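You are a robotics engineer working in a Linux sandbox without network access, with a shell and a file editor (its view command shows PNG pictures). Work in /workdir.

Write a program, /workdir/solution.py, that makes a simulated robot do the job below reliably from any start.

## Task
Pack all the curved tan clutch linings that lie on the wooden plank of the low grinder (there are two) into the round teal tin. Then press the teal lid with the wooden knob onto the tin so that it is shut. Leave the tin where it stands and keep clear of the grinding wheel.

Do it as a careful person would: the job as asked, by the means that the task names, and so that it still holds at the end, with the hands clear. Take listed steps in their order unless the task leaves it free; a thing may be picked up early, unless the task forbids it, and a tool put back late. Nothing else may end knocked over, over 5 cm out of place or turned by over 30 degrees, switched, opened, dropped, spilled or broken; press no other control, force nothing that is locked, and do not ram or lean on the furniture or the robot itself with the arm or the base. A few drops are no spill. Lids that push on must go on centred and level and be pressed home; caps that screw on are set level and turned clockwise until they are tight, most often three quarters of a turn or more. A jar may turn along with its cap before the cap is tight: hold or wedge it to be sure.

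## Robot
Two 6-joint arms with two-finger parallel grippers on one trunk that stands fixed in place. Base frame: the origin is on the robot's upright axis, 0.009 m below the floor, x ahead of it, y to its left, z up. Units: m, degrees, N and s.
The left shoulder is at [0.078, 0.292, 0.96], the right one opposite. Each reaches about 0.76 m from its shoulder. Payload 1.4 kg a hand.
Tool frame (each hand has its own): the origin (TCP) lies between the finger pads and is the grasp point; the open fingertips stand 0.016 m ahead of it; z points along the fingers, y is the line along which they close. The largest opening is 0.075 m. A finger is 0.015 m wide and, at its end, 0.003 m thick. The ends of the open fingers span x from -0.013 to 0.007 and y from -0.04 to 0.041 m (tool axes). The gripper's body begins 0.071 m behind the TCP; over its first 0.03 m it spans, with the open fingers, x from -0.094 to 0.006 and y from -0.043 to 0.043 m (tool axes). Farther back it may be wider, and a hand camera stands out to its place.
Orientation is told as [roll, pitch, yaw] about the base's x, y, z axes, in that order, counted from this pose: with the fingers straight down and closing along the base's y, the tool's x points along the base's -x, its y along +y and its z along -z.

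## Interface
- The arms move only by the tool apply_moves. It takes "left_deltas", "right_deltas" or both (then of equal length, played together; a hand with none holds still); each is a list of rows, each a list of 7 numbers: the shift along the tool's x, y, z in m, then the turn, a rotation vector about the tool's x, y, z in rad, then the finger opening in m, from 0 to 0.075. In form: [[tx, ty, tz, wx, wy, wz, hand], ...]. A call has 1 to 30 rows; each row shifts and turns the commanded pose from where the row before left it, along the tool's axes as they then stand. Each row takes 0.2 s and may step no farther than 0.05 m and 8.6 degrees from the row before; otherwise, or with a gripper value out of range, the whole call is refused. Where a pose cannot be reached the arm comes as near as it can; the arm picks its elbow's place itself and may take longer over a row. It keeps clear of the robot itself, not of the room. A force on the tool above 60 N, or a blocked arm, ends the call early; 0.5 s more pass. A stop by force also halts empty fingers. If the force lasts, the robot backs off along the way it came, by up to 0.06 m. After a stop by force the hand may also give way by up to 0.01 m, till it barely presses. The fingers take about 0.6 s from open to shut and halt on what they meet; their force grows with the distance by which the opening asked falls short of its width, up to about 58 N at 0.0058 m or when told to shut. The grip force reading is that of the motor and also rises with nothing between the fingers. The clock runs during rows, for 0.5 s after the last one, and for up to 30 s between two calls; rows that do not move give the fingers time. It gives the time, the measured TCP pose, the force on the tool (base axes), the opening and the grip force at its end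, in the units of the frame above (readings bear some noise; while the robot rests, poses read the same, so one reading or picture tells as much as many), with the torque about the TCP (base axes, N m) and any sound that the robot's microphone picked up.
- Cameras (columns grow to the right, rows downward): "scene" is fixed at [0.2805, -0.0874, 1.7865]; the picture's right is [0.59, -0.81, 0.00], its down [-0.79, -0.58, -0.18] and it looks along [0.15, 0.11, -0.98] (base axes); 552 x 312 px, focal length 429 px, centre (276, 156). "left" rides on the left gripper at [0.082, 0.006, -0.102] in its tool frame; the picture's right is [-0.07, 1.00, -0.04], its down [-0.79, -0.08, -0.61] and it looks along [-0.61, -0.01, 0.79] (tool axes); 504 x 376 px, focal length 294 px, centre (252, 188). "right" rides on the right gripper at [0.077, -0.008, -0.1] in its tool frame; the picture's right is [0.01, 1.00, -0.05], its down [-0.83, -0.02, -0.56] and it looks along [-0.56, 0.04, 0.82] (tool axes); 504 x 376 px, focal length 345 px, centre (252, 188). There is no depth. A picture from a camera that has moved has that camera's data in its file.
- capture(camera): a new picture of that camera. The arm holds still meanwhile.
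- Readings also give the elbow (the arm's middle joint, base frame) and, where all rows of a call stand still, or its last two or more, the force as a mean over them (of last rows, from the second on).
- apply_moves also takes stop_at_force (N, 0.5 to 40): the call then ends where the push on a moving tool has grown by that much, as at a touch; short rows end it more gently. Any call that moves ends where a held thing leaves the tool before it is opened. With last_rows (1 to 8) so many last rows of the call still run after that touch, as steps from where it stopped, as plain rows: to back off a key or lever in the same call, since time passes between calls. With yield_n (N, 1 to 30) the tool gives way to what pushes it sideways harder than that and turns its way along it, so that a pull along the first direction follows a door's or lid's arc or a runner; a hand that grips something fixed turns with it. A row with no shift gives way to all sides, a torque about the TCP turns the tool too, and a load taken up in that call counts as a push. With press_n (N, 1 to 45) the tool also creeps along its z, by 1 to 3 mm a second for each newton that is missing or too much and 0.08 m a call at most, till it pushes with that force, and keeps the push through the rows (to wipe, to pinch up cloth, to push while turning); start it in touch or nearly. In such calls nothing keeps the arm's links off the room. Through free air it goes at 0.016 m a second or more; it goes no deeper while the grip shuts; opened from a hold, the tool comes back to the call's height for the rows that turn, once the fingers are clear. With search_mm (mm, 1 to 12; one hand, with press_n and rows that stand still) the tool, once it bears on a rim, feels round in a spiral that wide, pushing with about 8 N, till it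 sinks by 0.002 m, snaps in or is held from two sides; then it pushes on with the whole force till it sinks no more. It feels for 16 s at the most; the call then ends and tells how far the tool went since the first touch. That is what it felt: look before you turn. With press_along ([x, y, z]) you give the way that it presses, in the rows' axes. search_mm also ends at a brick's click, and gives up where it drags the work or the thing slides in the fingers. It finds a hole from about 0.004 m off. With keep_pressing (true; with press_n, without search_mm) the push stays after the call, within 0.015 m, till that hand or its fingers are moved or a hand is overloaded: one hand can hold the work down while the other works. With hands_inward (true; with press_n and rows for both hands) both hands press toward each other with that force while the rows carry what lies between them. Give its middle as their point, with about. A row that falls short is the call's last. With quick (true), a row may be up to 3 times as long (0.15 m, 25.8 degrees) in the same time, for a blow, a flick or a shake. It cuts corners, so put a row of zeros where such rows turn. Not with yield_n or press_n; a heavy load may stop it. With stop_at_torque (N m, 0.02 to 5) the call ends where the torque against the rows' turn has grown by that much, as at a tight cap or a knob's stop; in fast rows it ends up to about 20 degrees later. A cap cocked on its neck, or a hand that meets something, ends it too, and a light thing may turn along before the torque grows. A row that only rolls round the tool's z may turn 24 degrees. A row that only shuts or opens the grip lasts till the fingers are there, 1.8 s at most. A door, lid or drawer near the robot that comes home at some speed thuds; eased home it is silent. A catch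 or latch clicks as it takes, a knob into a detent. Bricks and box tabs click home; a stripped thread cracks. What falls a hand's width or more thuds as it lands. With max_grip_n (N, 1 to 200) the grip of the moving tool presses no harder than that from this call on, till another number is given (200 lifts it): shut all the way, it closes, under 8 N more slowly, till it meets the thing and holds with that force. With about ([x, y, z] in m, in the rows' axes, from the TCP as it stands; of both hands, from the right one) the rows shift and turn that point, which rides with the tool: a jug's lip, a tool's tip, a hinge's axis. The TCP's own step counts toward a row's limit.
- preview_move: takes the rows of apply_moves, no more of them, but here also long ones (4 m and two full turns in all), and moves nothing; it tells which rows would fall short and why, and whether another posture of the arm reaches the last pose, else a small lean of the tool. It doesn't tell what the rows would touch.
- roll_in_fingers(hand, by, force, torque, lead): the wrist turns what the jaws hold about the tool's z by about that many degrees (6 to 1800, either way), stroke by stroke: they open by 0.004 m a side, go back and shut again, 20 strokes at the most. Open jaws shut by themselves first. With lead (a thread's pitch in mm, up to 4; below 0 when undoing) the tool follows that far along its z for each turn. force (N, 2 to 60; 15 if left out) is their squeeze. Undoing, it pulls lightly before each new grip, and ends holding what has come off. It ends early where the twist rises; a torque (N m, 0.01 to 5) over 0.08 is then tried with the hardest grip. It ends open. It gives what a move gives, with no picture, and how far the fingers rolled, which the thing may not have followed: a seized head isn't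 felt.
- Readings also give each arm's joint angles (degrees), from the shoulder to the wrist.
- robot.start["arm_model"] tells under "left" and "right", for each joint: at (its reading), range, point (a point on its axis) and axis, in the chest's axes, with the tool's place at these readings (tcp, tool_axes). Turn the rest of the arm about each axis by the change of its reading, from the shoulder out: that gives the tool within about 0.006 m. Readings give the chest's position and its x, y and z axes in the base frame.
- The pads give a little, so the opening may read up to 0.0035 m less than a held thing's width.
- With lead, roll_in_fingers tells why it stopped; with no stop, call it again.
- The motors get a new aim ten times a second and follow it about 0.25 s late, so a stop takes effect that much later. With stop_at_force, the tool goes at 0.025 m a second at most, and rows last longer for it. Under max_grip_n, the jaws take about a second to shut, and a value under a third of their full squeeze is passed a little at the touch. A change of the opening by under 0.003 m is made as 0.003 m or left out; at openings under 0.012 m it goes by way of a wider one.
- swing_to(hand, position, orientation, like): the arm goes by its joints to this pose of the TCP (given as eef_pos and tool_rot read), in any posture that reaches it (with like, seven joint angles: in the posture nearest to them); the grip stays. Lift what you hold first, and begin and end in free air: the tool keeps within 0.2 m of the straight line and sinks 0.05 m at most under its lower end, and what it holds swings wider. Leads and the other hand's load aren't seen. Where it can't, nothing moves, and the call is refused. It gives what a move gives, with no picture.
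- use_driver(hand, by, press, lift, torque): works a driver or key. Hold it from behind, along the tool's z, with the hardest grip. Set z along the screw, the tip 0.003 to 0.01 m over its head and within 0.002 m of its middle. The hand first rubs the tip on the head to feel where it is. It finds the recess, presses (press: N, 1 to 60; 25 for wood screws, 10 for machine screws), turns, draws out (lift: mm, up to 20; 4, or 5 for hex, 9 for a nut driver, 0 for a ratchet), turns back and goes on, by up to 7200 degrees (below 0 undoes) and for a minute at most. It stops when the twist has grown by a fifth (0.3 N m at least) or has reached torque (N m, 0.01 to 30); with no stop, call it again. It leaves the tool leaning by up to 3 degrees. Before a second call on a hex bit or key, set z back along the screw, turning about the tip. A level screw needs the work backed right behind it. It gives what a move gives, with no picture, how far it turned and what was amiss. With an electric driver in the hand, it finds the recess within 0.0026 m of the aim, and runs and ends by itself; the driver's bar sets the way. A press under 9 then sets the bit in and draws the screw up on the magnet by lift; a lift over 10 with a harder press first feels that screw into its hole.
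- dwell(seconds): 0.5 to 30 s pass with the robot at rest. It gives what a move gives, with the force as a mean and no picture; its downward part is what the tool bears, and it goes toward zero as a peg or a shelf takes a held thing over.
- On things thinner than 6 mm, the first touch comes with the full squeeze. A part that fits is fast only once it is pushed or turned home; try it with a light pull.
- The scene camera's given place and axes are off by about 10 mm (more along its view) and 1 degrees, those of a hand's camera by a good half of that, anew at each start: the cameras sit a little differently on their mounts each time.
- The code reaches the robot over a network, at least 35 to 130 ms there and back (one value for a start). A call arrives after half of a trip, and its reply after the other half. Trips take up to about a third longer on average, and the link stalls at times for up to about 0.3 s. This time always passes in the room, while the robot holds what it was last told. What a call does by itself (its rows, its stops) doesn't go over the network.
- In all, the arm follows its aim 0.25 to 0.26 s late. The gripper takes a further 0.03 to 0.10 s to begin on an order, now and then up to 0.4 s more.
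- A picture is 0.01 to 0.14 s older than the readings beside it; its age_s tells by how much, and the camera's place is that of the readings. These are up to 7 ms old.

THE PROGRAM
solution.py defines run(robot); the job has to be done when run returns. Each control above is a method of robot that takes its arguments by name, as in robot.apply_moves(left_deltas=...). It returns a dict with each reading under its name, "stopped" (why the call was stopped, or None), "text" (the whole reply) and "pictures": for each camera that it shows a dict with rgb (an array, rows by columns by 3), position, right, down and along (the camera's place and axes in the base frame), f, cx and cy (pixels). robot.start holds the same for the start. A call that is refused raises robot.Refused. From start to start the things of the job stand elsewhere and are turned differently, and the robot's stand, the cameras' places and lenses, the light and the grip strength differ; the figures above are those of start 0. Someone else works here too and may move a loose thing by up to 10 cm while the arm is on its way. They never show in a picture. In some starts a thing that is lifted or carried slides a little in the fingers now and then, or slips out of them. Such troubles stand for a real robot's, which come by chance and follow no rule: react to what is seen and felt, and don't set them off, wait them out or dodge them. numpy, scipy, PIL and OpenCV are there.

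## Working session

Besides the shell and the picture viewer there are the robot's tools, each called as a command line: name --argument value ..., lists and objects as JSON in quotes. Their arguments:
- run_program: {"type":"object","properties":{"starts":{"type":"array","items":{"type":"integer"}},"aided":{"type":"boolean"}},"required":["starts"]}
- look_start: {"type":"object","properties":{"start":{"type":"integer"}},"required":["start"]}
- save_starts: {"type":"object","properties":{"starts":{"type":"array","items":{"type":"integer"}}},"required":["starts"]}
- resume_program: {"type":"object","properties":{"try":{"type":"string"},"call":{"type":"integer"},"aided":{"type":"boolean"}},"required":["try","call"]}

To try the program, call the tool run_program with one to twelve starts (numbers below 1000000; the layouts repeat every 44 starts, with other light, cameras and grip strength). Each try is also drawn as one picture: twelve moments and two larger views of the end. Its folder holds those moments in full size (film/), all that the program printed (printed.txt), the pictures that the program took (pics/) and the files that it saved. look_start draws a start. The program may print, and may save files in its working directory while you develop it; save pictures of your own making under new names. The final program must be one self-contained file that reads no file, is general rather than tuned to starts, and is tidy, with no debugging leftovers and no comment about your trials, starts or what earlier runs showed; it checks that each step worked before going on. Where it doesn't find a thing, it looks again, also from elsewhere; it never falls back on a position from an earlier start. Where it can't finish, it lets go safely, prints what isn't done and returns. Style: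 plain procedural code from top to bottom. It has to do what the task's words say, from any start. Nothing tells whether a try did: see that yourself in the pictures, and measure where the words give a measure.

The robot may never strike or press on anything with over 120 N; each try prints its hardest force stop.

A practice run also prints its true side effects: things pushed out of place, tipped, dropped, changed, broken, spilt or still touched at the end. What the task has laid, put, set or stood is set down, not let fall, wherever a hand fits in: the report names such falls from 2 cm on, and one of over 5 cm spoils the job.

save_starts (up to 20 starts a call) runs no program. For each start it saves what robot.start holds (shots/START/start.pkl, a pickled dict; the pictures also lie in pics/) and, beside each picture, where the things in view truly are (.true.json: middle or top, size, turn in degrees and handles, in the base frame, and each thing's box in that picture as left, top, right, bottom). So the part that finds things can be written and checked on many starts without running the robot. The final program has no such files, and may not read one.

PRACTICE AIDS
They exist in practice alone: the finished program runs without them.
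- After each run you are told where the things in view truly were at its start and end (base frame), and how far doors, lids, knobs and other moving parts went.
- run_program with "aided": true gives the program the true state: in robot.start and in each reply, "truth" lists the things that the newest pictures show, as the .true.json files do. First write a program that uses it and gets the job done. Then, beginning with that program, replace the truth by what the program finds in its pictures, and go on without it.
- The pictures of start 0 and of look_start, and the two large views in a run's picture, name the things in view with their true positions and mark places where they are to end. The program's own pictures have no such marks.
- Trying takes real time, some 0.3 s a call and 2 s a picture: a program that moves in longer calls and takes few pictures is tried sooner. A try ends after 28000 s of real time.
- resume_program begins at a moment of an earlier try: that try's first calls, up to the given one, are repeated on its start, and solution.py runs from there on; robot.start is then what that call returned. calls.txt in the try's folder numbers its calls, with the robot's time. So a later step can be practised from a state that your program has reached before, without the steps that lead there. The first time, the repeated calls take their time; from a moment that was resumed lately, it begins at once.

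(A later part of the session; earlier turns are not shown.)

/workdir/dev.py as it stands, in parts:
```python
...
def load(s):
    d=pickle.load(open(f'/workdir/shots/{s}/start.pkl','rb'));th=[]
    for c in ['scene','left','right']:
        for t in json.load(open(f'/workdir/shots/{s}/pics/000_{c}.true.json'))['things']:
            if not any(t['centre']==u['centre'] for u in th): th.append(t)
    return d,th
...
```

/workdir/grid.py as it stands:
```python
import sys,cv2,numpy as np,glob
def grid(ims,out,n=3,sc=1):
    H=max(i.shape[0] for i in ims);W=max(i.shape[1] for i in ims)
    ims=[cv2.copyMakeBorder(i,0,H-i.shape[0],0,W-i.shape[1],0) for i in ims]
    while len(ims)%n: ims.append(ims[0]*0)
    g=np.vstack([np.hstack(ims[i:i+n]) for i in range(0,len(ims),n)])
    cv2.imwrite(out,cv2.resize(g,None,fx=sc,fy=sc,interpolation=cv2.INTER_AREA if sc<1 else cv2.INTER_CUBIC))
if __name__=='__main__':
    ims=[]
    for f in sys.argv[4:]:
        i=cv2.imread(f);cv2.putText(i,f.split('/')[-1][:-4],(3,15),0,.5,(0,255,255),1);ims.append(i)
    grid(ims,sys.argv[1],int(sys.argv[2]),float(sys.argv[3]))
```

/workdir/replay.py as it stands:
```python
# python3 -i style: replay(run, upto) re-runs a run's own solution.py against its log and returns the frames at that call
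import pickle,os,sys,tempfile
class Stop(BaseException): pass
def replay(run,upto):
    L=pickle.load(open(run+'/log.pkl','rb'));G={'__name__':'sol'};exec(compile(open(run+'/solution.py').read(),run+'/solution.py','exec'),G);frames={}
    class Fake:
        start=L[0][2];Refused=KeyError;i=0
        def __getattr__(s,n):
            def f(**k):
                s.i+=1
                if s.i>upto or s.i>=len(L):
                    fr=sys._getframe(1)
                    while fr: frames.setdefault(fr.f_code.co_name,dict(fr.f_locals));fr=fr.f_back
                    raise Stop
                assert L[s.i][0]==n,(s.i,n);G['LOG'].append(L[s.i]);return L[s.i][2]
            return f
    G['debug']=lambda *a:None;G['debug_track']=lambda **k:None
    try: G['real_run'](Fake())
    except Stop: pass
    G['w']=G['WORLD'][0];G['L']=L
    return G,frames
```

```bash
cd /workdir && cat src/p4.py
```

```text
# ---------------------------------------------------------------- packing the linings

PINCH = np.array([-0.001, 0, 0.008])  # where the fingertips meet a lining, in the tool frame
ABOVE = frame(0.012 * UP)


def pinch_pose(grasp, width):
    """Tool poses in a lining's frame for grasps: heading, pitch, roll, and shift along and across the lining."""
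    heading, pitch, roll, lengthwise, across = grasp.T[:5]
    turned = downward(heading, pitch, roll)
    tips = xyz([0.006, 0.006, -0.007, -0.007], np.array([1, -1, 1, -1]) * (width / 2 + 0.002), 0.016)
    return pin(turned, PINCH, xyz(lengthwise, across, 0.002 - carry(turned, tips - PINCH)[..., 2].min(-1)))


def pinch_score(w, arm, spot, grasps, width, ignore=("other arm",)):
    poses = lining_pose(w, spot) @ pinch_pose(grasps, width)
    q, strain = joints_for(w, arm, np.array([poses, ABOVE @ poses]))
    return (np.minimum(room(w, arm, q, width, ignore).min(0), 1.3) - strain[0] - 0.6 * np.sin(grasps[:, 0]) ** 2
            - (grasps[:, 2] * (width + 0.02) / 0.016) ** 4 - np.square(grasps[:, [1, 3, 4]] / [3.2, 0.025, 0.01]).sum(1))


def first_guesses(w, arm, spot, roll):
    """Random grasps of a lining, as far as possible within the arm's reach."""
    grasps = scatter(4000, [-np.pi, -0.5, -roll, -0.008, 0], [np.pi, 1.4, roll, 0.008, 0])
    strain = joints_for(w, arm, lining_pose(w, spot) @ pinch_pose(grasps, 0))[1]
    return grasps[np.argsort(strain > 0.7, kind="stable")[:700]]


def best_of(plans):
    return max(plans, key=lambda plan: plan.quality)


def plan_pinch(w, arm, spot, width):
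    """The best grasp of a lining with this arm and opening."""
    grasp, quality = search(lambda grasps: pinch_score(w, arm, spot, grasps, width),
                            first_guesses(w, arm, spot, 0.2), [0.1, 0.1, 0.06, 0.003, 0.001], 6)
    return Record(arm=arm, spot=spot, width=width, poses=pinch_pose(grasp[None], width), quality=quality, grasp=grasp)


def plan_slide(w, arm, spot, side):
    """The short way to one side, in a lining's frame, after which this arm can best pinch it."""
    def ways(c):
        return polar(c[..., 5], side * np.pi / 2 + 0.4 * np.tanh(c[..., 6]), 0)
    def score(c):
        spots = spot + carry(frame(turn=spot * UP), ways(c))
        gaps = distances(w, carry(lining_pose(w, spots), arch([-1, 0, 1], 0) - 0.03 * UP))
        astray = np.max([gaps["plank"], -gaps["tin"], -gaps["lid"]], (0, 2)) + 0.016
        across = 0.003 - box(carry(pinch_pose(c, 0.034), hand_balls(arm, 0.034)[:, :3]), *LINING_BOX).min(1)
        ease = pinch_score(w, arm, spots, c, 0.034, ["other arm", "lining"])
        return np.minimum(ease, 0.9) - 150 * (astray.clip(0) + across.clip(0)) - 4 * abs(c[:, 5] - 0.015)
    options = np.hstack([first_guesses(w, arm, spot, 0.2), scatter(700, [0.015, -1], [0.04, 1])])
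    best, quality = search(score, options, [0.1, 0.1, 0.06, 0.003, 0, 0.006, 0.6], 8, 0.75)
    return Record(way=ways(best), quality=quality)


def push_poses(grasp, way):
    """Poses of the shut fingers that slide a lining along a way: beside it, halfway, at the end, and drawn back."""
    ahead, over = np.sign(way * Y), frame(0.004 * UP) @ pinch_pose(grasp, 0)
    finger = subdivide(FINGER_OUTLINE - OPEN / 2 * Y, [8, 20, 1, 4, 30])
    points = carry(over, np.vstack([finger, finger * [1, -1, 1]]))
    front = np.where(points[..., 2] < LINING_HEIGHT - points[..., 0] ** 2 / (2 * LINING_RADIUS), points @ ahead, -1).max(-1)
    touch = frame(along(-front - LINING_WIDTH / 2, ahead)) @ over
    return np.array([frame(shift) @ touch for shift in (-0.006 * ahead, way / 2, way, way - 0.006 * ahead + 0.012 * UP)])


def plan_push(w, arm, spot, slide):
    """How this arm best makes a slide. Its quality is that of the pinch afterwards, less any lack of room."""
    def score(grasps):
        poses = push_poses(grasps, slide.way)
        q, strain = joints_for(w, arm, lining_pose(w, spot) @ np.array([ABOVE @ poses[0], *poses]))
        clear = np.interp(room(w, arm, q, 0, ["other arm", "lining"]).min(0), [-20, 0.2, 0.7, 1.3], [-80, -1, -0.2, 0])
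        lengthwise, across, _ = carry(poses[0], 0.016 * UP)[:, 0].T
        return clear - strain.max(0) - 8 * (abs(across) - 0.018) - (lengthwise / 0.027) ** 4
    grasp, quality = search(score, first_guesses(w, arm, spot, 0.7), [0.15, 0.1, 0.1, 0.004, 0], 8, 0.75)
    return Record(arm=arm, spot=spot, width=0, poses=push_poses(grasp, slide.way), quality=slide.quality + quality,
                  outcome=spot + carry(frame(turn=spot * UP), slide.way)[0])


def best_push(w, spot):
    slides = [best_of(plan_slide(w, arm, spot, side) for arm in w.arms) for side in (-1, 1)]
    return best_of(plan_push(w, arm, spot, slide) for arm in w.arms for slide in slides)


def reach_lining(w, plan):
    """Bring the fingertips down beside a lining, unless a look on the way shows that it is no longer there."""
    arm = plan.arm
    def goal():
        return lining_pose(w, plan.spot) @ plan.poses[0]
    def above():
        return ABOVE @ goal()
    def outside():
        return forward(arm, escape(w, arm, above(), plan.width)[-1])
    rest(w, arm.other)
    return (all(travel(w, arm, stop(), plan.width) and sight_lining(w, look(w, arm), plan.spot) for stop in (outside, above))
            and glide(w, arm, goal(), 0.0015, 0.009))


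def push_lining(w, plan):
    if reach_lining(w, plan):
        poses = lining_pose(w, plan.spot) @ plan.poses[1:]
        plan.spot[:] = plan.outcome
        follow(w, plan.arm, inverse(plan.arm, poses[:2])[0])
        peek(w, plan.arm)  # DEV
        follow(w, plan.arm, inverse(plan.arm, poses[2:])[0])


def holds(arm):
    return arm.grip == 0 and 0.012 < arm.width < 0.036


def pick_lining(w, plan):
    arm = plan.arm
    if not reach_lining(w, plan):
        return False
    peek(w, arm)  # DEV
    set_fingers(w, arm, 0, max_grip_n=12)
    debug(f"width {arm.width}")  # DEV
    if not holds(arm):
        set_fingers(w, arm, plan.width)
        return False
    turn = np.arctan(np.tan(plan.grasp[0]))
    squared = plan.spot + polar(plan.grasp[3], plan.spot[2], turn) - polar(plan.grasp[3], plan.spot[2] + turn, 0)
    back = arch(np.linspace(-0.95, 0.95, 7)[:, None], [-0.8, 0.8], 0.002).reshape(-1, 3)
    arm.source = tool_pose(w, arm)
    arm.held = inv(arm.source) @ lining_pose(w, squared)
    arm.load = np.column_stack([carry(arm.held, back), np.full(len(back), 0.002)])
    w.linings = [spot for spot in w.linings if spot is not plan.spot]
    peek(w, arm)  # DEV
    return True


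def let_go(w, arm):
    arm.load, arm.lift = NO_LOAD, 0
    set_fingers(w, arm, max(arm.width, 0.02) + 0.012)


def clings(w, arm):
    """Whether the lining that was let go still shows on one of the open fingers."""
    view = look(w, arm)
    shifts = RANDOM.normal(size=(1000, 3)) * [0.002, 0.001, 0.002] + along(RANDOM.choice([-0.006, 0.006], 1000), Y)
    turns = RANDOM.normal(size=(1000, 3)) * 0.06
    evidence, share = lining_evidence(view, inv(arm.mount) @ frame(shifts) @ arm.held @ frame(turn=turns))
    debug(f"CLING {(evidence / (share + 0.15)).max():.2f}")  # DEV
    return (evidence / (share + 0.15)).max() > 0.5


def lay_in_tin(w, arm, floor):
    """Lower the held lining until it is at the given height in the tin. Tells whether it was let go there."""
    lining, balls = arm.load[:, :3], np.vstack([hand_balls(arm, 0.032), arm.load])
    balls = balls[balls[:, 3] < 0.005]
    def poses(c):
        return pin(downward(*c.T[:3]), lining.mean(0), place_of(w, "tin") + c[..., 3:])
    def score(c):
        q, strain = joints_for(w, arm, poses(c))
        points = carry(poses(c), balls[:, :3]) - place_of(w, "tin")
        wall = cylinder(-norm(points[..., :2], axis=-1), points[..., 2], -TIN_RADIUS, -1, TIN_HEIGHT) - balls[:, 3]
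        clear = np.min([wall.min(1) / 0.007, room(w, arm, q, 0.032, ["tin"]),
                        room(w, arm, joints_for(w, arm, raised @ poses(c))[0], 0.032)], 0)
        return (np.minimum(clear, 1.5) + 80 * wall[:, -len(lining):].min(1) - strain - 60 * c[:, 5]
                - 300 * np.maximum(floor - points[..., 2].min(1), 0) - 0.05 * norm(q - arm.q, axis=1))
    raised = frame((TIN_HEIGHT + 0.014 - floor) * UP)
    for aside in (0, 0, 0.008, -0.008):
        options = scatter(2000, [-2.5, -0.3, -0.3, 0, 0, 0.015], [2.5, 0.9, 0.3, 0, 0, 0.035])
        best, quality = search(score, options, [0.15, 0.1, 0.1, 0.003, 0.003, 0.003])
        debug(f"lay {best} {quality:.2f}")  # DEV
        best[3:] += polar(aside, best[0], 0)
        tin = place_of(w, "tin")
        if not (holds(arm) and quality > 0 and travel(w, arm, raised @ poses(best))):
            continue
        if "tin" not in look(w, arm).found or norm(place_of(w, "tin") - tin) > 0.01:
            continue
        laid = glide(w, arm, raised @ poses(best), 0.003) and glide(w, arm, poses(best), 0.003) and holds(arm)
        if laid:
            peek(w, arm)  # DEV
            let_go(w, arm)
        glide(w, arm, raised @ poses(best), 0.01)
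        loosen(w, "tin", 0.001 if laid else 0.005)
        if laid:
            for depth in (floor - 0.002, floor + 0.002):
                if clings(w, arm):
                    glide(w, arm, frame(-depth * UP) @ poses(best), 0.01)
                    glide(w, arm, raised @ poses(best), 0.01)
                else:
                    break
            return True
    put_back(w, arm)
    return False


def put_back(w, arm):
    """Set down what the hand still holds where it was picked up."""
    if holds(arm):
        travel(w, arm, frame(0.002 * UP) @ arm.source)
    let_go(w, arm)


def tin_fill(w, arm):
    """Look into the tin: the share of its floor that is covered by something warmer in colour than its metal."""
    floor = polar(np.sqrt(np.linspace(0.02, 1, 20))[:, None] * 0.042, np.arange(40) * np.pi / 20, 0.008).reshape(-1, 3)
    eyes = []
    for _ in range(3):
        travel(w, arm, viewpoint(w, arm, place_of(w, "tin") + floor[-40::5], 1.3, 0.2, ["tin"], eyes), OPEN)
        view = look(w, arm)
        eyes.append(camera_pose(view, w.x)[:3, 3])
        if "tin" in view.found:
            points = carry(inv(camera_pose(view, w.x)), place_of(w, "tin") + floor)
            warmth = np.log(sample(view.rgb, project(view, points)) + 8) @ [1, 0, -1]
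            debug(f"FILL {np.mean(warmth > np.nanpercentile(warmth, 30) + 0.25):.2f}")  # DEV
            return np.mean(warmth > np.nanpercentile(warmth, 30) + 0.25)
    raise Stuck("the tin was lost from sight")


def pack_linings(w, views):
    """Pinch the linings one by one and lay them in the tin; one that is hemmed in is first pushed into the open."""
    fill = 0.05
    for _ in range(10):
        look_for_linings(w, views, 2 - w.packed)
        if not w.linings:
            raise Stuck("a lining was not found")
        pinch = best_of(plan_pinch(w, arm, spot, width) for spot in w.linings for arm in w.arms for width in (0.032, 0.046))
        debug(f"pinch {pinch.spot} {pinch.arm.hand} {pinch.width} {pinch.grasp} {pinch.quality:.2f}")  # DEV
        push = best_push(w, pinch.spot) if pinch.quality < 0.2 else pinch
        if push.quality > pinch.quality + 0.4:
            debug(f"PUSH {push.arm.hand} {push.outcome} [] {push.quality:.2f}")  # DEV
            push_lining(w, push)
        elif pinch.quality < -0.5:
            raise Stuck("a lining cannot be reached without touching the wheel")
        elif pick_lining(w, pinch):
            w.heard = ""
            laid = lay_in_tin(w, pinch.arm, 0.007 + 0.006 * w.packed)
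            seen = tin_fill(w, pinch.arm)
            if seen > fill + 0.04 or laid and "thud" not in w.heard:
                w.packed, fill = w.packed + 1, seen
        if w.packed == 2:
            return
        views = []
    raise Stuck("a lining could not be picked up")
```

```bash
cd /workdir && cat src/p5.py src/p9.py src/devtail.py; cat mk.sh br.sh sh.sh ed.py
```

```text
# ---------------------------------------------------------------- shutting the tin

def lid_fit(w):
    """How far the lid is off the tin's axis, how high its lower edge is over the rim, and its tilt."""
    lid = thing_pose(w, "lid")
    offset = lid[:3, 3] - place_of(w, "tin")
    debug(f"  fit {((offset - TIN_HEIGHT * UP) * 1000).round(1)} tilt {np.degrees(lid[:2, 2]).round(1)}")  # DEV
    return norm(offset[:2]), offset[2] - TIN_HEIGHT, norm(lid[:2, 2])


def lid_is_on(w, depth):
    offset, height, tilt = lid_fit(w)
    return offset < 0.006 and height < depth and tilt < 0.08


def knob_pose(lid, hold):
    """Tool poses that hold a lid: heading, pitch, roll, and the knob's depth in the fingers."""
    return lid @ pin(downward(*hold.T[:3]), xyz(-0.003, 0, hold.T[3]), KNOB_HEIGHT * UP)


def plan_hold(w, arm):
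    """The most upright hold on the knob that also reaches the tin; its last number is the turn on the way."""
    skirt = place_of(w, "lid") + polar(LID_RADIUS, np.arange(8) * np.pi / 4, 0.012)
    def score(holds):
        poses = knob_pose(thing_pose(w, "lid"), holds)
        q, strain = joints_for(w, arm, poses)
        shut = frame(place_of(w, "tin") + (TIN_HEIGHT + LID_HOME - 0.005) * UP, along(holds[:, 4], UP))
        q_tin, strain_tin = joints_for(w, arm, knob_pose(shut, holds))
        q_above = joints_for(w, arm, frame(0.03 * UP) @ poses)[0]
        clear = room(w, arm, np.array([q, q_above, q_tin]), 0.045, ["other arm", "lid"]).min(0)
        seen = unblocked(w, (poses @ arm.mount)[:, :3, 3], skirt, ["lid"]).mean(1)
        return (np.minimum(clear, 1.8) + seen - strain - strain_tin - abs(holds[:, 1] - 0.15) - (holds[:, 2] / 0.1) ** 2
                - ((holds[:, 3] - 0.005) / 0.005) ** 2 - 0.3 * abs(holds[:, 4]) - 0.5 * abs(q_tin[:, 4] - np.pi / 2))
    hold, quality = search(score, scatter(2000, [-2, 0, 0, 0.005, -0.5], [2, 1.3, 0, 0.008, 0.5]), [0.1, 0.1, 0.02, 0.001, 0.1])
    return Record(arm=arm, hold=hold, quality=quality - 0.3 * arm.misses)


def take_lid(w, arm, hold):
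    """Grip the lid by its knob; from then on its pose rides with the hand."""
    rest(w, arm.other)
    place = place_of(w, "lid")
    if not travel(w, arm, frame(0.03 * UP) @ knob_pose(thing_pose(w, "lid"), hold), 0.045):
        return False
    found = set()
    for _ in range(2):
        found |= look(w, arm).found
        if "lid" not in found or norm(place_of(w, "lid") - place) > 0.02:
            return False
        if not glide(w, arm, knob_pose(thing_pose(w, "lid"), hold)):
            return False
    set_fingers(w, arm, 0, max_grip_n=200)
    debug(f"knob width {arm.width}")  # DEV
    if not holds(arm):
        let_go(w, arm)
        return False
    note_posture(w, arm)
    lid, arm.source = w.things["lid"], tool_pose(w, arm)
    lid.anchor = inv(arm.source)
    rim = carry(lid.anchor @ thing_pose(w, "lid"), polar(LID_RADIUS - 0.003, np.arange(32) * np.pi / 16, 0.004))
    lid.holder, arm.lift, arm.load = arm, LID_WEIGHT, np.column_stack([rim, np.full(len(rim), 0.004)])
    loosen(w, "lid", 0.002, 0.002, 0.04)
    return True


def lid_goal(w, arm, height, short, dip, turn=0.0):
    """The tool pose that holds the lid this high over the rim, this short of the tin's axis, its near edge dipped."""
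    lid, tin = thing_pose(w, "lid"), place_of(w, "tin")
    out = unit((tin - arm.point[0]) * [1, 1, 0])
    tilted = frame(turn=dip * np.cross(out, UP)) @ frame(turn=turn * UP) @ frame(turn=np.cross(lid[:3, 2], UP))
    return pin(tilted, lid[:3, 3], tin + (TIN_HEIGHT + height) * UP - short * out) @ tool_pose(w, arm)


def watch_tin(w, arm, avoid=()):
    """Bring the hand's camera to a side view of the tin."""
    wall = place_of(w, "tin") + polar(0.055, np.arange(8)[:, None] * np.pi / 4, [0, 0.08]).reshape(-1, 3)
    travel(w, arm, viewpoint(w, arm, wall, 0.35, 0.24, ("tin", "lid"), avoid), OPEN)


def see_lid_and_tin(w, arm):
    """Look with both hands until the free one has seen the tin and the held lid."""
    eyes = []
    for _ in range(4):
        if not holds(arm):
            break
        loosen(w, "lid", 0.003, 0.003, 0.05)
        loosen(w, "tin", 0.003)
        look(w, arm)
        view = look(w, arm.other)
        if {"lid", "tin"} <= view.found:
            return True
        eyes.append(camera_pose(view, w.x)[:3, 3])
        watch_tin(w, arm.other, eyes)
    return False


def seat_lid(w, arm, turn):
    """Carry the lid to the tin, hook its near edge over the rim, and lay it level until it sits."""
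    glide(w, arm, frame(0.02 * UP) @ tool_pose(w, arm), 0.012)
    if not (holds(arm) and travel(w, arm, frame(0.01 * UP) @ lid_goal(w, arm, *LID_STROKE[0], turn))):
        return False
    watch_tin(w, arm.other)
    levelled = False
    for _ in range(12):
        if not see_lid_and_tin(w, arm):
            break
        offset, height, tilt = lid_fit(w)
        stroke = np.array([lid_goal(w, arm, *stage) for stage in LID_STROKE])
        if offset < 0.006 and height + LID_RADIUS * tilt < -0.0025:
            if tilt < 0.06 or levelled:
                return True
            levelled = follow(w, arm, [inverse(arm, lid_goal(w, arm, -0.008, 0, 0))[0]])
        elif height < 0.007:
            glide(w, arm, frame(0.025 * UP) @ tool_pose(w, arm), 0.012)
        elif norm((stroke[0] - tool_pose(w, arm))[:3, 3]) > 0.005:
            glide(w, arm, stroke[0])
        else:
            debug("STROKE")  # DEV
            follow(w, arm, inverse(arm, stroke[1:])[0])
    glide(w, arm, frame(0.025 * UP) @ tool_pose(w, arm), 0.012)
    return False


def press_lid(w, arm):
    """Press straight down, harder and harder until the lid snaps home, then ease off."""
    loose, start = arm.aim, forward(arm, arm.q)
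    def push(force):
        return send(w, arm, np.linspace(arm.aim, loose - lead_for(arm, force), 9)[1:])
    w.heard = ""
    for force in (5, 10, 15, 20, 26, 33, 42):
        if not push(force):
            return
        debug(f"press {force} moved {((forward(arm, arm.q) - start)[:3, 3] * 1000).round(1)} F {LOG[-1][2][arm.hand + '_wrist_force']}")  # DEV
        if "snap" in w.heard or norm((forward(arm, arm.q) - start)[:2, 3]) > 0.005 + 0.0004 * force:
            break
    push(2)


def release_lid(w, arm):
    """Open the fingers. A lid that has slipped out of them has to be found anew."""
    pose = thing_pose(w, "lid")
    del w.things["lid"]
    if holds(arm):
        slot = add_unknowns(w, np.zeros((6, len(w.x))), [*pose[:3, 3], *np.cross(UP, pose[:3, 2])],
                            [0.003, 0.003, 0.004, 0.06, 0.06, 0])
        w.things["lid"] = Record(slot=slot, holder=None)
    loosen(w, "tin", 0.003)
    let_go(w, arm)
    glide(w, arm, frame(0.03 * UP) @ tool_pose(w, arm), 0.012)


def shut_tin(w):
    for _ in range(6):
        plan = best_of(plan_hold(w, arm) for arm in w.arms)
        arm, seated = plan.arm, lid_is_on(w, -0.005)
        debug(f"hold {arm.hand} {plan.hold} {plan.quality:.2f}")  # DEV
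        if take_lid(w, arm, plan.hold):
            if seated or seat_lid(w, arm, plan.hold[4]):
                press_lid(w, arm)
            elif holds(arm):
                travel(w, arm, frame(0.002 * UP) @ arm.source)
            release_lid(w, arm)
        else:
            arm.misses += 1
        rest(w, arm)
        watch_tin(w, arm.other)
        if not {"lid", "tin"} <= look(w, arm.other).found:
            look_around(w, [], ["lid", "tin"])
        if lid_is_on(w, LID_HOME + (0.004 if "snap" in w.heard.split("pop")[-1] else -0.0005)):
            return
    raise Stuck("the lid did not go home")


# ---------------------------------------------------------------- the job

def begin(robot):
    left, right = (read_arm(robot.start, hand) for hand in ("left", "right"))
    left.other, right.other = right, left
    lowest = min(robot.start["left_eef_pos"][2], robot.start["right_eef_pos"][2])
    return Record(robot=robot, arms=[left, right], things={}, linings=[], packed=0, heard="",
                  x=np.zeros(0), cov=np.zeros((0, 0)), safe_height=lowest - 0.08)


def run(robot):
    w = begin(robot)
    try:
        pack_linings(w, survey(w))
        shut_tin(w)
        print("Both linings are in the tin and its lid is pressed home.")
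    except (Stuck, robot.Refused) as trouble:
        print(f"Not done: {trouble}. {w.packed} of 2 linings are packed and the tin is not shut.")
    for arm in w.arms:
        with suppress(robot.Refused):
            if holds(arm):
                put_back(w, arm)
            rest(w, arm)


import pickle, time, traceback
np.set_printoptions(precision=4, suppress=True, linewidth=200)
LOG = []; TRACKS = []; T0 = time.time(); CLOCK = [0]; WORLD = []
def debug_track(**k): TRACKS.append(k)
def debug(text, w=None, view=None):
    if view is not None:
        im = np.ascontiguousarray(LOG[-1][2]['pictures'][view.arm.hand]['rgb'][..., ::-1]); C = inv(camera_pose(view, w.x))
        def dot(q, c):
            if abs(q).max() < 2000: cv2.circle(im, tuple((q * 4).round().astype(int).tolist()), 4, c, -1, 8, 2)
        for r in TRACKS:
            text += f" {r['name']}:{r['share']:.2f}/{r['visible'].sum()}/{np.median(abs(r['misses'])):.2f}"
            for q, vis, u in zip(r['pixels'], r['visible'], r['use']): dot(q, (0, 255, 255) if u else (0, 0, 255) if vis else (255, 0, 0))
        TRACKS.clear()
        for s in w.linings:
            for q in project(view, carry(C @ lining_pose(w, s), arch(np.linspace(-1, 1, 7)[:, None], [-1, 1]).reshape(-1, 3))): dot(q, (255, 0, 255))
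        for q in project(view, carry(inv(view.arm.mount), view.arm.load[:, :3])): dot(q, (0, 255, 0))
        cv2.imwrite(f"v{len(LOG) - 1:03d}_{view.arm.hand}.jpg", im[::-1, ::-1], [1, 92])
    print(f"[{len(LOG) - 1} t={CLOCK[0]:.0f}] {text}", file=open("dbg.txt", "a"))
def peek(w, arm):
    import copy
    r = w.robot; view = read_view(capture(w, arm.hand)); w.robot = None; v = copy.deepcopy(w); w.robot = r
    debug("peek"); look(v, v.arms[arm.hand == 'right'], view)
def wheel_gap(w, arm, path):
    if 'grinder' in w.things:
        C, r = body(arm, path, np.vstack([hand_balls(arm, arm.width), arm.load])); g = (distances(w, C)['grinder'] - r).min(1) * 1000
        if g.min() < 9.5: debug(f"WHEEL {g.min():.0f} at {g.argmin()}/{len(g)}")
class Rec:
    def __init__(s, r): s.r = r; s.start = r.start; s.Refused = r.Refused; LOG.append(('start', {}, r.start))
    def __getattr__(s, n):
        f = getattr(s.r, n)
        def g(**k):
            o = f(**k); LOG.append((n, k, o)); CLOCK[0] = o.get('t', CLOCK[0]); return o
        return g
real_run = run; real_begin = begin
def begin(r): WORLD.append(real_begin(r)); return WORLD[0]
def run(robot):
    try: real_run(Rec(robot))
    except Exception: print(traceback.format_exc()[-700:])
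    finally:
        pickle.dump(LOG, open('log.pkl', 'wb')); debug(f"end real {time.time() - T0:.0f} s")
        WORLD[0].robot = None; pickle.dump(WORLD[0], open('world.pkl', 'wb'))
#!/bin/bash
cd /workdir; cat src/p*.py "$@" src/devtail.py > solution.py
#!/bin/bash
# brief log of many runs
for r in "$@"; do echo "== $r"; grep -v "glide\|route\|refined\|  then\|] push\|] look\|peek\|] lining\|knob width\|close look\|STROKE" runs/$r/dbg.txt | python3 -c "
import sys,re
o=[]
for l in sys.stdin:
    l=re.sub(r' t=\d+','',l.strip());l=re.sub(r' +',' ',l)
    l=re.sub(r'(pinch \[.*?\] \w|lay|hold \w+|PUSH \w+ \[.*?\]).*\] (\S+)$',r'\1 \2',l);l=re.sub(r' moved.*','',l);l=re.sub(r' tilt \[-?0\. -?0\.\]','',l)
    o.append(l)
print('; '.join(o))"; done
#!/bin/bash
# short log
grep -v "glide\|route\|refined\|  then\|] push" runs/$1/dbg.txt | awk '!(/fit/ && $0==p){print} {p=$0}' | sed "s/hand shift//; s/'//g; s/  */ /g; s/grinder/gr/g" | cut -c1-170
import re
def sub(f,a,b):
    f='/workdir/src/'+f+'.py';s=open(f).read();assert s.count(a)==1,(f,a,s.count(a));open(f,'w').write(s.replace(a,b))
def fun(f,name,new):
    f='/workdir/src/'+f+'.py';s=open(f).read();m=re.search(r'^def %s\(.*?(?=^def |^# ---|\Z)'%name,s,re.S|re.M);open(f,'w').write(s[:m.start()]+(new.strip('\n')+'\n\n\n' if new else '')+s[m.end():])
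```

```bash
cd /workdir && ./sh.sh 032_start4940 | head -40; ls runs/032_start4940 | head -50; cat t11.py | head -40; cat t40.py; cat t35.py
```

```text
[7 t=8] look left [gr, lid, tin] [ 2.5 4.6 -2.7] lid:1.00/66/0.19 tin:0.74/64/0.20 gr:1.00/40/0.20
[9 t=11] look left [gr, lid, tin] [-6. -0.1 0.9] gr:1.00/40/0.18 tin:0.70/64/0.21 lid:1.00/61/0.18 rim:0.86/40/0.41
[12 t=18] look right [gr, lid, tin] [ 2.4 1.6 -0.8] gr:0.70/40/0.24 tin:0.70/64/0.21 lid:0.91/35/0.17
[14 t=24] look right [gr, lid, tin] [ 0.6 -2.1 -2.3] gr:0.97/30/0.19 tin:0.71/59/0.20 lid:1.00/54/0.20 rim:0.78/40/0.60
[14 t=24] lining [-0.0373 -0.0348 0.4756] 0.76
[14 t=24] lining [-0.1379 -0.0716 2.8711] 0.75
[14 t=24] pinch [-0.1379 -0.0716 2.8711] right 0.046 [-0.3138 0.6758 -0.092 -0.0043 0.0013] 1.13
[16 t=36] look right [tin] [-4.8 0.2 -2. ] tin:1.00/28/0.22
[16 t=36] close look 0.53 of 0.62 off 0.5
[18 t=38] look right [tin] [-0.5 -2.1 1.3] tin:0.81/42/0.42
[18 t=38] close look 0.47 of 0.58 off 0.8
[21 t=40] peek
[21 t=40] look right [tin] [-1.4 0.2 0.4] tin:0.84/28/0.63
[22 t=44] HEARD thud
[22 t=44] width 0.0
[26 t=50] look right [gr, lid, tin] [-0.8 -0.2 0.9] gr:0.33/40/0.18 tin:0.67/64/0.18 lid:0.64/21/0.22 rim:1.00/40/0.39
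[28 t=53] look right [lid, tin] [0.5 0.5 0.2] tin:0.55/64/0.18 lid:1.00/30/0.15 rim:0.85/31/0.60
[28 t=53] lining [-0.0365 -0.035 0.4638] 0.75
[28 t=53] lining [-0.033 0.1225 1.966 ] 0.27
[31 t=63] look left [gr, lid, tin] [-0.1 0.5 -1.9] gr:1.00/40/0.18 tin:0.75/64/0.18 lid:1.00/55/0.17 rim:1.00/40/0.60
[31 t=63] lining [-0.0368 -0.035 0.4783] 0.78
[31 t=63] lining [-0.0328 0.1227 1.9618] 0.26
[34 t=73] look right [lid, tin] [1. 0.1 1.5] tin:0.80/64/0.22 lid:0.89/54/0.20 rim:0.93/40/0.60
[34 t=73] lining [-0.0365 -0.035 0.4762] 0.80
[34 t=73] lining [ 0.084 -0.0794 0.0598] 0.32
[37 t=84] look left [gr, lid, tin] [ 0.8 0.5 -0.3] gr:0.85/40/0.16 tin:0.78/64/0.20 lid:1.00/51/0.21 rim:0.93/40/0.60
[37 t=84] lining [-0.0367 -0.035 0.4757] 0.81
[37 t=84] lining [ 0.0831 -0.0801 0.0071] 0.37
[37 t=84] pinch [-0.0367 -0.035 0.4757] right 0.046 [ 0.2852 1.2805 0.0717 -0.0134 -0.0004] 0.76
[40 t=99] look right [gr] [ 0. -2. -0.5] gr:0.97/30/0.25
[42 t=103] look right [gr] [-0.6 1.5 -0.9] gr:0.58/26/0.25
[46 t=105] peek
[46 t=105] look right [] [0. 0. 0.]
[47 t=108] width 0.0192
[48 t=108] peek
[48 t=108] look right [] [0. 0. 0.]
[48 t=108] lay [0.5062 0.658 0.0647 0.0024 0.0015 0.0275] 1.47
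[50 t=116] look right [lid, tin] [-1.8 1.2 -1.8] lid:0.59/35/0.20 rim:0.95/33/0.20
[52 t=118] peek
[52 t=118] look right [tin] [ 1.1 -0.6 -1.1] tin:0.59/64/0.24 rim:0.36/28/1.02
calls.txt
dbg.txt
film
film.png
log.pkl
pics
printed.txt
solution.py
v007_left.jpg
v009_left.jpg
v012_right.jpg
v014_right.jpg
v016_right.jpg
v018_right.jpg
v021_right.jpg
v026_right.jpg
v028_right.jpg
v031_left.jpg
v034_right.jpg
v037_left.jpg
v040_right.jpg
v042_right.jpg
v046_right.jpg
v048_right.jpg
v050_right.jpg
v052_right.jpg
v055_right.jpg
v058_right.jpg
v060_right.jpg
v062_right.jpg
v065_left.jpg
v068_right.jpg
v071_left.jpg
world.pkl
from dev import *
def world(s):
    d,th=load(s);T=truth(th);w=Record(x=np.zeros(0),cov=np.zeros((0,0)),things={},arms=[read_arm(d,h) for h in['left','right']],linings=[])
    for n in['lid','tin','grinder']: w.things[n]=Record(slot=add_unknowns(w,np.zeros((6,len(w.x))),T[n],0),holder=None)
    for a,b in zip(w.arms,w.arms[::-1]): a.other=b;a.doubt=0;a.q=inverse(a,pin(downward(0,0),[0,0,0],a.point[0]+[.28,0,-.03]))[0]
    G=inv(thing_pose(w,'grinder'))
    w.linings=sorted([np.r_[carry(G,q[:3])[0,:2],(q[3]-T['grinder'][5]+np.pi/2)%np.pi-np.pi/2] for q in T['lin']],key=lambda s:s[0])
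    return w
if __name__=='__main__':
  for s in STARTS[int(sys.argv[1])::2]:
    w=world(s);row='';t=time.time()
    for spot in w.linings:
        r=[(*plan_pinch(w,a,spot,wd),a,wd) for a in w.arms for wd in(.036,.046,.058)];g,q,a,wd=max(r,key=lambda r:r[1])
        C,rad=body(a,inverse(a,pinch_pose(w,spot,g,wd))[0],hand_balls(a,wd));D={k[:3]:int((v-rad).min()*1000) for k,v in distances(w,C).items()}
        row+=f" | ({spot[0]*1000:4.0f},{spot[1]*1000:4.0f},{np.degrees(spot[2]):4.0f}) {a.hand[0]} {wd} q={q:5.2f} psi{(np.degrees(g[0])+90)%180-90:4.0f} th{np.degrees(g[1]):4.0f} ro{np.degrees(g[2]):4.0f} s{g[3]*1000:3.0f} w{D['gri']:3d} t{D['tin']:3d} l{D['lin']:2d}"
    print(f'{s:2d}',row,round(time.time()-t))
import sys,numpy as np
from replay import replay
c=int(sys.argv[2]);G,F=replay('runs/'+sys.argv[1],c-1);globals().update({k:v for k,v in G.items() if k[0]!='_'})
np.set_printoptions(precision=0,suppress=True,linewidth=200)
arm=F['send']['arm'];Gi=inv(thing_pose(w,'grinder'));f=F['follow']
P=forward(arm,in_steps(arm,f['path'],f['paces']));print('tin',carry(Gi,place_of(w,'tin'))*1000)
for i,p in enumerate(P):
    B=carry(p,arm.load[:,:3]);print(i,carry(Gi,B).mean(0)*1000,'zspan',np.ptp(B[:,2]).round(3),{k:int((v-arm.load[:,3]).min()*1000) for k,v in distances(w,B).items()})
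r=L[c][2];p=forward(arm,inverse(arm,read_pose(r,arm.hand))[0]+joint_error(w,arm,arm.q));print('stopped at',carry(Gi@p,arm.load[:,:3]).mean(0)*1000);print([l for l in r['text'].splitlines() if not l.startswith(('right','chest'))])
from t11 import *
def f(s): return f"({s[0]*1000:4.0f},{s[1]*1000:4.0f},{(np.degrees(s[2])+90)%180-90:4.0f})"
def bp(w): return best_of(plan_pinch(w,a,s,wd) for s in w.linings for a in w.arms for wd in(.032,.046))
for s in map(int,sys.argv[1:]):
  w=world(s);w.linings=w.linings[1:]
  for k in range(3):
    spot=w.linings[0];q0=bp(w).quality;t=time.time();p=best_push(w,spot);a=p.arm;t=time.time()-t
    P=lining_pose(w,spot)@np.array([ABOVE@p.poses[0],*p.poses]);C,rad=body(a,inverse(a,P)[0],hand_balls(a,0));D={k[:3]:int((v-rad).min()*1000) for k,v in distances(w,C).items()}
    w.linings=[p.outcome];q=bp(w).quality
    print(f" s{s:2d} {q0:5.2f} {f(spot)}->{f(p.outcome)} foot {p.outcome[1]*1000-31*abs(np.sin(spot[2])):.0f} Q{p.quality:5.2f} then {q:5.2f} {a.hand[0]} z{p.poses[0][:3,2].round(2)} tip{(carry(p.poses[0],.016*UP)[0]*1000).round()} wheel{D['gri']:3d} tin{D['tin']:3d} {t:.0f}s")
    if q>.2 or p.quality<-9: break
```

```bash
cd /workdir && cat runs/032_start4580/dbg.txt | sed -n '/hold/,$p' | cut -c1-200 | head -50; cat replay.py snap.py dev.py | head -120
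```

```text
[55 t=99] hold left [-0.4468  1.0974 -0.0222  0.0082 -0.1174] -0.03
[55 t=99] route 1 1 enough 2.0 got 3.1 ends 4.7 9.8
[56 t=106] route 1 2 enough 2.0 got 3.1 ends 9.7 2.4
[58 t=112] look left ['lid'] hand shift [-1.3 -0.  -1.2] lid:0.57/49/0.69
[58 t=112]   glide [ -0.5  -1.  -30.5] 0.7
[59 t=113]   glide [-1.1  0.1 -1.4] 0.2
[60 t=113] look left ['lid', 'tin'] hand shift [0.4 0.1 0.5] tin:0.71/21/0.34 lid:0.53/48/0.37
[60 t=113]   glide [-1.5  0.4 -2. ] 0.5
[61 t=114]   glide [-0.   1.  -0.4] 0.4
[62 t=116] knob width 0.0204
[62 t=116]   glide [ 0.  0. 20.] 0.0
[63 t=117]   glide [1.4 1.  2.1] 0.3
[63 t=117] route 3 1 enough 2.0 got 2.6 ends 2.3 2.6
[64 t=121] HEARD thud, thud
[64 t=121] STOPPED stopped in row 12 (left hand): the held thing left the tool; the commanded pose is now the measured one []
[66 t=123]   glide [ 0.  0. 30.] 0.0
[67 t=124]   glide [0.1 0.1 2.5] 0.0
[67 t=124] route 1 1 enough 2.0 got 9.2 ends 9.2 9.8
[69 t=130] route 1 1 enough 2.0 got 4.1 ends 9.8 4.1
[71 t=135] look right ['tin'] hand shift [0.4 1.2 0.2] tin:0.79/64/0.22 rim:0.55/40/0.80
[71 t=135] route 1 1 enough 2.0 got 4.2 ends 4.2 9.8
[72 t=139] route 1 1 enough 2.0 got 7.4 ends 9.8 7.4
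[74 t=142] look left ['grinder', 'tin'] hand shift [0.3 0.7 0.3] grinder:0.93/40/0.21 tin:0.71/64/0.19 rim:1.00/40/0.20
[74 t=142] route 1 1 enough 2.0 got 4.7 ends 7.5 4.7
[76 t=145] look left ['grinder', 'tin'] hand shift [-1.  -1.2  0.4] grinder:0.80/35/0.20 tin:0.70/64/0.17 rim:1.00/40/0.20
[76 t=145] route 1 1 enough 2.0 got 4.7 ends 4.7 9.8
[77 t=149] route 1 1 enough 2.0 got 8.9 ends 9.8 8.9
[79 t=151] look right ['tin'] hand shift [ 0.  -0.9  2.6] tin:0.70/64/0.21 rim:0.85/40/0.80
[79 t=151] route 1 1 enough 2.0 got 8.9 ends 8.9 9.8
[80 t=154] route 1 1 enough 2.0 got 9.8 ends 9.8 9.8
[82 t=158] look left ['grinder', 'tin'] hand shift [1.9 0.1 0.5] grinder:0.91/29/0.23 tin:0.71/64/0.19 rim:1.00/40/0.20
[82 t=158] route 1 1 enough 2.0 got 6.7 ends 9.8 6.7
[84 t=162] look left ['grinder', 'tin'] hand shift [ 1.2 -0.7 -0.1] grinder:0.85/36/0.20 tin:0.68/64/0.20 rim:1.00/40/0.21
[84 t=162] route 1 1 enough 2.0 got 6.8 ends 6.8 9.8
[85 t=166] route 1 1 enough 2.0 got 6.0 ends 9.9 6.0
[87 t=168] look right ['grinder', 'lid', 'tin'] hand shift [ 0.2 -1.9 -1.4] grinder:0.54/40/0.46 tin:0.78/64/0.39 lid:0.70/66/0.16
[87 t=168] route 1 1 enough 2.0 got 6.0 ends 6.0 9.8
[88 t=172] route 1 1 enough 2.0 got 3.4 ends 9.9 3.4
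[90 t=175] look left ['grinder', 'tin'] hand shift [-0.4 -0.8 -1.9] grinder:0.66/40/0.36 tin:0.81/36/0.20 lid:0.31/63/0.37
[90 t=175] route 1 1 enough 2.0 got 3.4 ends 3.4 4.1
[92 t=178] look left ['grinder', 'tin'] hand shift [-0.5 -2.5 -0.1] grinder:0.56/31/0.44 tin:0.83/35/0.19 lid:0.24/60/0.59
[92 t=178] route 1 1 enough 2.0 got 4.0 ends 4.0 9.8
[93 t=182] route 1 1 enough 2.0 got 9.9 ends 9.9 12.2
[95 t=186] look right ['tin'] hand shift [ 1.3 -0.1  1.4] tin:0.65/40/0.25
[95 t=186] route 1 1 enough 2.0 got 9.8 ends 12.1 9.8
[96 t=191] end real 249 s
# python3 -i style: replay(run, upto) re-runs a run's own solution.py against its log and returns the frames at that call
import pickle,os,sys,tempfile
class Stop(BaseException): pass
def replay(run,upto):
    L=pickle.load(open(run+'/log.pkl','rb'));G={'__name__':'sol'};exec(compile(open(run+'/solution.py').read(),run+'/solution.py','exec'),G);frames={}
    class Fake:
        start=L[0][2];Refused=KeyError;i=0
        def __getattr__(s,n):
            def f(**k):
                s.i+=1
                if s.i>upto or s.i>=len(L):
                    fr=sys._getframe(1)
                    while fr: frames.setdefault(fr.f_code.co_name,dict(fr.f_locals));fr=fr.f_back
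                    raise Stop
                assert L[s.i][0]==n,(s.i,n);G['LOG'].append(L[s.i]);return L[s.i][2]
            return f
    G['debug']=lambda *a:None;G['debug_track']=lambda **k:None
    try: G['real_run'](Fake())
    except Stop: pass
    G['w']=G['WORLD'][0];G['L']=L
    return G,frames
# snapshots of the state before each look of a run -> snaps/RUN.pkl
import pickle,os,sys,copy,numpy as np
class Stop(BaseException): pass
def snap(run):
    L=pickle.load(open(run+'/log.pkl','rb'));G={'__name__':'sol'};exec(compile(open(run+'/solution.py').read(),run+'/solution.py','exec'),G);S={}
    class Fake:
        start=L[0][2];Refused=KeyError;i=0
        def __getattr__(s,n):
            def f(**k):
                s.i+=1
                if s.i>=len(L) or L[s.i][0]!=n: raise Stop
                if n=='capture' and sys._getframe(2).f_code.co_name=='look':
                    w=G['WORLD'][0];w.robot=None;S[s.i]=(pickle.dumps(w),k['camera'],L[s.i][2]['pictures'][k['camera']]);w.robot=s
                G['LOG'].append(L[s.i]);return L[s.i][2]
            return f
    G['debug']=lambda *a:None;G['debug_track']=lambda **k:None
    try: G['real_run'](Fake())
    except Stop: pass
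    os.makedirs('snaps',exist_ok=True);pickle.dump(S,open('snaps/'+os.path.basename(run)+'.pkl','wb'));print(run,len(S))
for r in sys.argv[1:]: snap(r)
import glob,pickle,json,os,sys,time
def debug_track(**k): pass
def debug(*a): pass
for f_ in sorted(glob.glob('/workdir/src/p*.py')): exec(compile(open(f_).read(),f_,'exec'))
np.set_printoptions(precision=4,suppress=True,linewidth=200)
STARTS=sorted(int(x) for x in os.listdir('/workdir/shots'))
def load(s):
    d=pickle.load(open(f'/workdir/shots/{s}/start.pkl','rb'));th=[]
    for c in ['scene','left','right']:
        for t in json.load(open(f'/workdir/shots/{s}/pics/000_{c}.true.json'))['things']:
            if not any(t['centre']==u['centre'] for u in th): th.append(t)
    return d,th
def truth(th):
    tin=[t for t in th if t['name']=='packing tin'][0];a=np.radians(tin['yaw']+31.4);u=polar(1,a,0);v=np.cross(UP,u)
    o=np.r_[tin['centre'][:2],tin['foot_top_z'][0]]
    r=dict(tin=np.r_[o,0,0,0],lid=np.r_[o+.0225*u+.115*v,0,0,0],grinder=np.r_[o+.137*u-.009*v,0,0,a],lin=[])
    for t in th:
        if t['name']=='lid': r['lid'][:3]=np.r_[t['centre'][:2],t['foot_top_z'][0]]
        if t['name']=='low grinder wheel': r['grinder'][:2]=t['pivot'][:2]
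        if t['name']=='clutch lining': r['lin'].append(np.r_[t['centre'][:2],t['foot_top_z'][0],np.radians(t['yaw'])])
    return r
def montage(ims,out,n):
    h=max(i.shape[0] for i in ims);w=max(i.shape[1] for i in ims);M=np.zeros((h*((len(ims)+n-1)//n),w*n,3),'u1')
    for k,i in enumerate(ims): M[k//n*h:k//n*h+i.shape[0],k%n*w:k%n*w+i.shape[1]]=i
    cv2.imwrite(out,M)
def jac(arm,q):
    P=forward(arm,q);Q=forward(arm,q+1e-5*np.eye(6))
    return np.hstack([(Q-P)[:,:3,3],turn_of(Q@inv(P))]).T/1e-5
def plot(panels,out,W=1300,H=170):
    ims=[]
    for P in panels:
        P=np.array(P);im=np.full((H,W,3),255,'u1');lo,hi=P.min(),P.max();Y=lambda v:H-6-(v-lo)/(hi-lo+1e-9)*(H-12)
        cv2.line(im,(0,int(Y(0))),(W,int(Y(0))),(200,200,200));cv2.line(im,(0,H-1),(W,H-1),(0,0,0))
        for p,c in zip(P,[(0,0,0),(0,0,255),(255,0,0),(0,160,0),(200,0,200),(0,160,200)]):
            pts=np.int32(np.column_stack([np.linspace(50,W-5,len(p)),Y(p)]));cv2.polylines(im,[pts],False,c,1,16)
            for q in pts: cv2.circle(im,q.tolist(),2,c,-1)
        cv2.putText(im,'%.2f'%hi,(0,12),0,.4,(0,0,0));cv2.putText(im,'%.2f'%lo,(0,H-5),0,.4,(0,0,0));ims.append(im)
    cv2.imwrite(out,np.vstack(ims))
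```

```bash
cd /workdir && python3 grid.py g.png 3 0.8 runs/032_start4940/v016_right.jpg runs/032_start4940/v018_right.jpg runs/032_start4940/v021_right.jpg runs/032_start4580/v087_right.jpg runs/032_start4580/v090_left.jpg runs/032_start4580/v060_left.jpg; cat runs/032_start4580/printed.txt
```

```text
Not done: could not find the lid, tin. 2 of 2 linings are packed and the tin is not shut.
```

View /workdir/g.png

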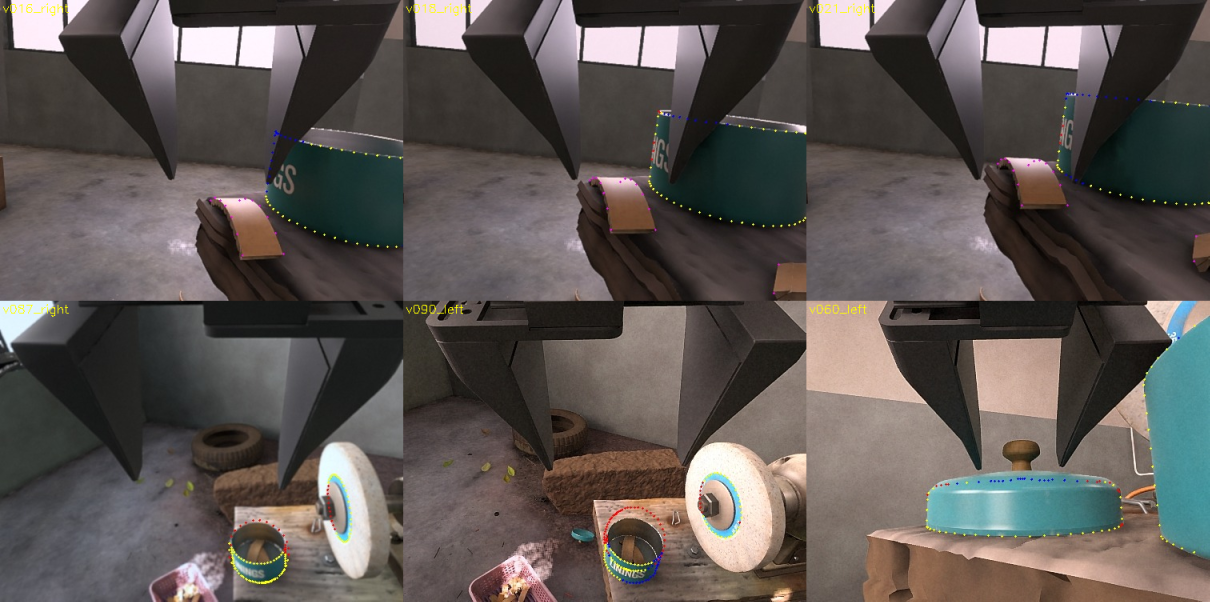

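View /workdir/runs/032_start4580/film.png

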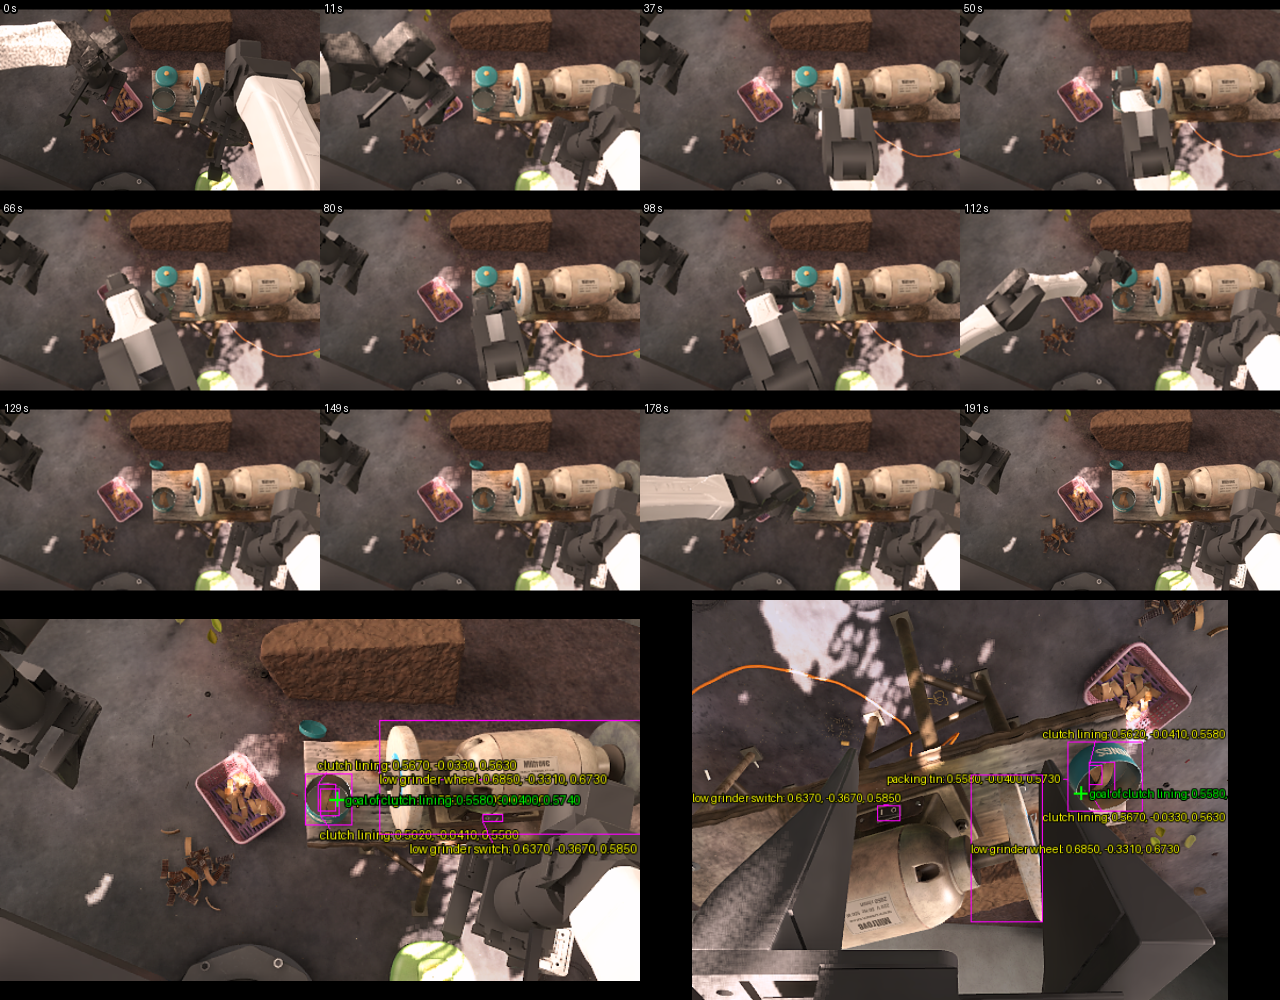

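```bash
cd /workdir && cp -r src src_old5 && cat > dumproutes.py <<'E'
# dump the inputs of every route() call of some runs
import pickle,os,sys,numpy as np
class Stop(BaseException): pass
def dump(run):
    L=pickle.load(open(run+'/log.pkl','rb'));G={'__name__':'sol'};exec(compile(open(run+'/solution.py').read(),run+'/solution.py','exec'),G);S=[]
    class Fake:
        start=L[0][2];Refused=KeyError;i=0
        def __getattr__(s,n):
            def f(**k):
                s.i+=1
                if s.i>=len(L) or L[s.i][0]!=n: raise Stop
                G['LOG'].append(L[s.i]);return L[s.i][2]
            return f
    G['debug']=lambda *a:None;G['debug_track']=lambda **k:None;old=G['route'];F=Fake()
    def route(w,arm,goal,width):
        w.robot=None;b=pickle.dumps(w);w.robot=F;p=old(w,arm,goal,width);S.append((F.i,b,arm.hand,goal,width,p));return p
    G['route']=route
    try: G['real_run'](F)
    except Stop: pass
    os.makedirs('routes',exist_ok=True);pickle.dump(S,open('routes/'+os.path.basename(run)+'.pkl','wb'));print(run,len(S))
for r in sys.argv[1:]: dump(r)
E
export OMP_NUM_THREADS=1; ls -d runs/031* runs/032* | timeout 560 xargs -P2 -n1 python3 dumproutes.py 2>&1 | tail -22
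```

```text
Both linings are in the tin and its lid is pressed home.
runs/032_start4445 25
Both linings are in the tin and its lid is pressed home.
runs/032_start4490 25
Both linings are in the tin and its lid is pressed home.
runs/032_start4535 24
Both linings are in the tin and its lid is pressed home.
runs/032_start4625 24
Not done: could not find the lid, tin. 2 of 2 linings are packed and the tin is not shut.
runs/032_start4580 38
Both linings are in the tin and its lid is pressed home.
runs/032_start4670 24
Both linings are in the tin and its lid is pressed home.
runs/032_start4715 24
Both linings are in the tin and its lid is pressed home.
runs/032_start4760 27
Both linings are in the tin and its lid is pressed home.
runs/032_start4895 24
Both linings are in the tin and its lid is pressed home.
runs/032_start4985 28
Not done: a lining was not found. 1 of 2 linings are packed and the tin is not shut.
runs/032_start4940 31
```

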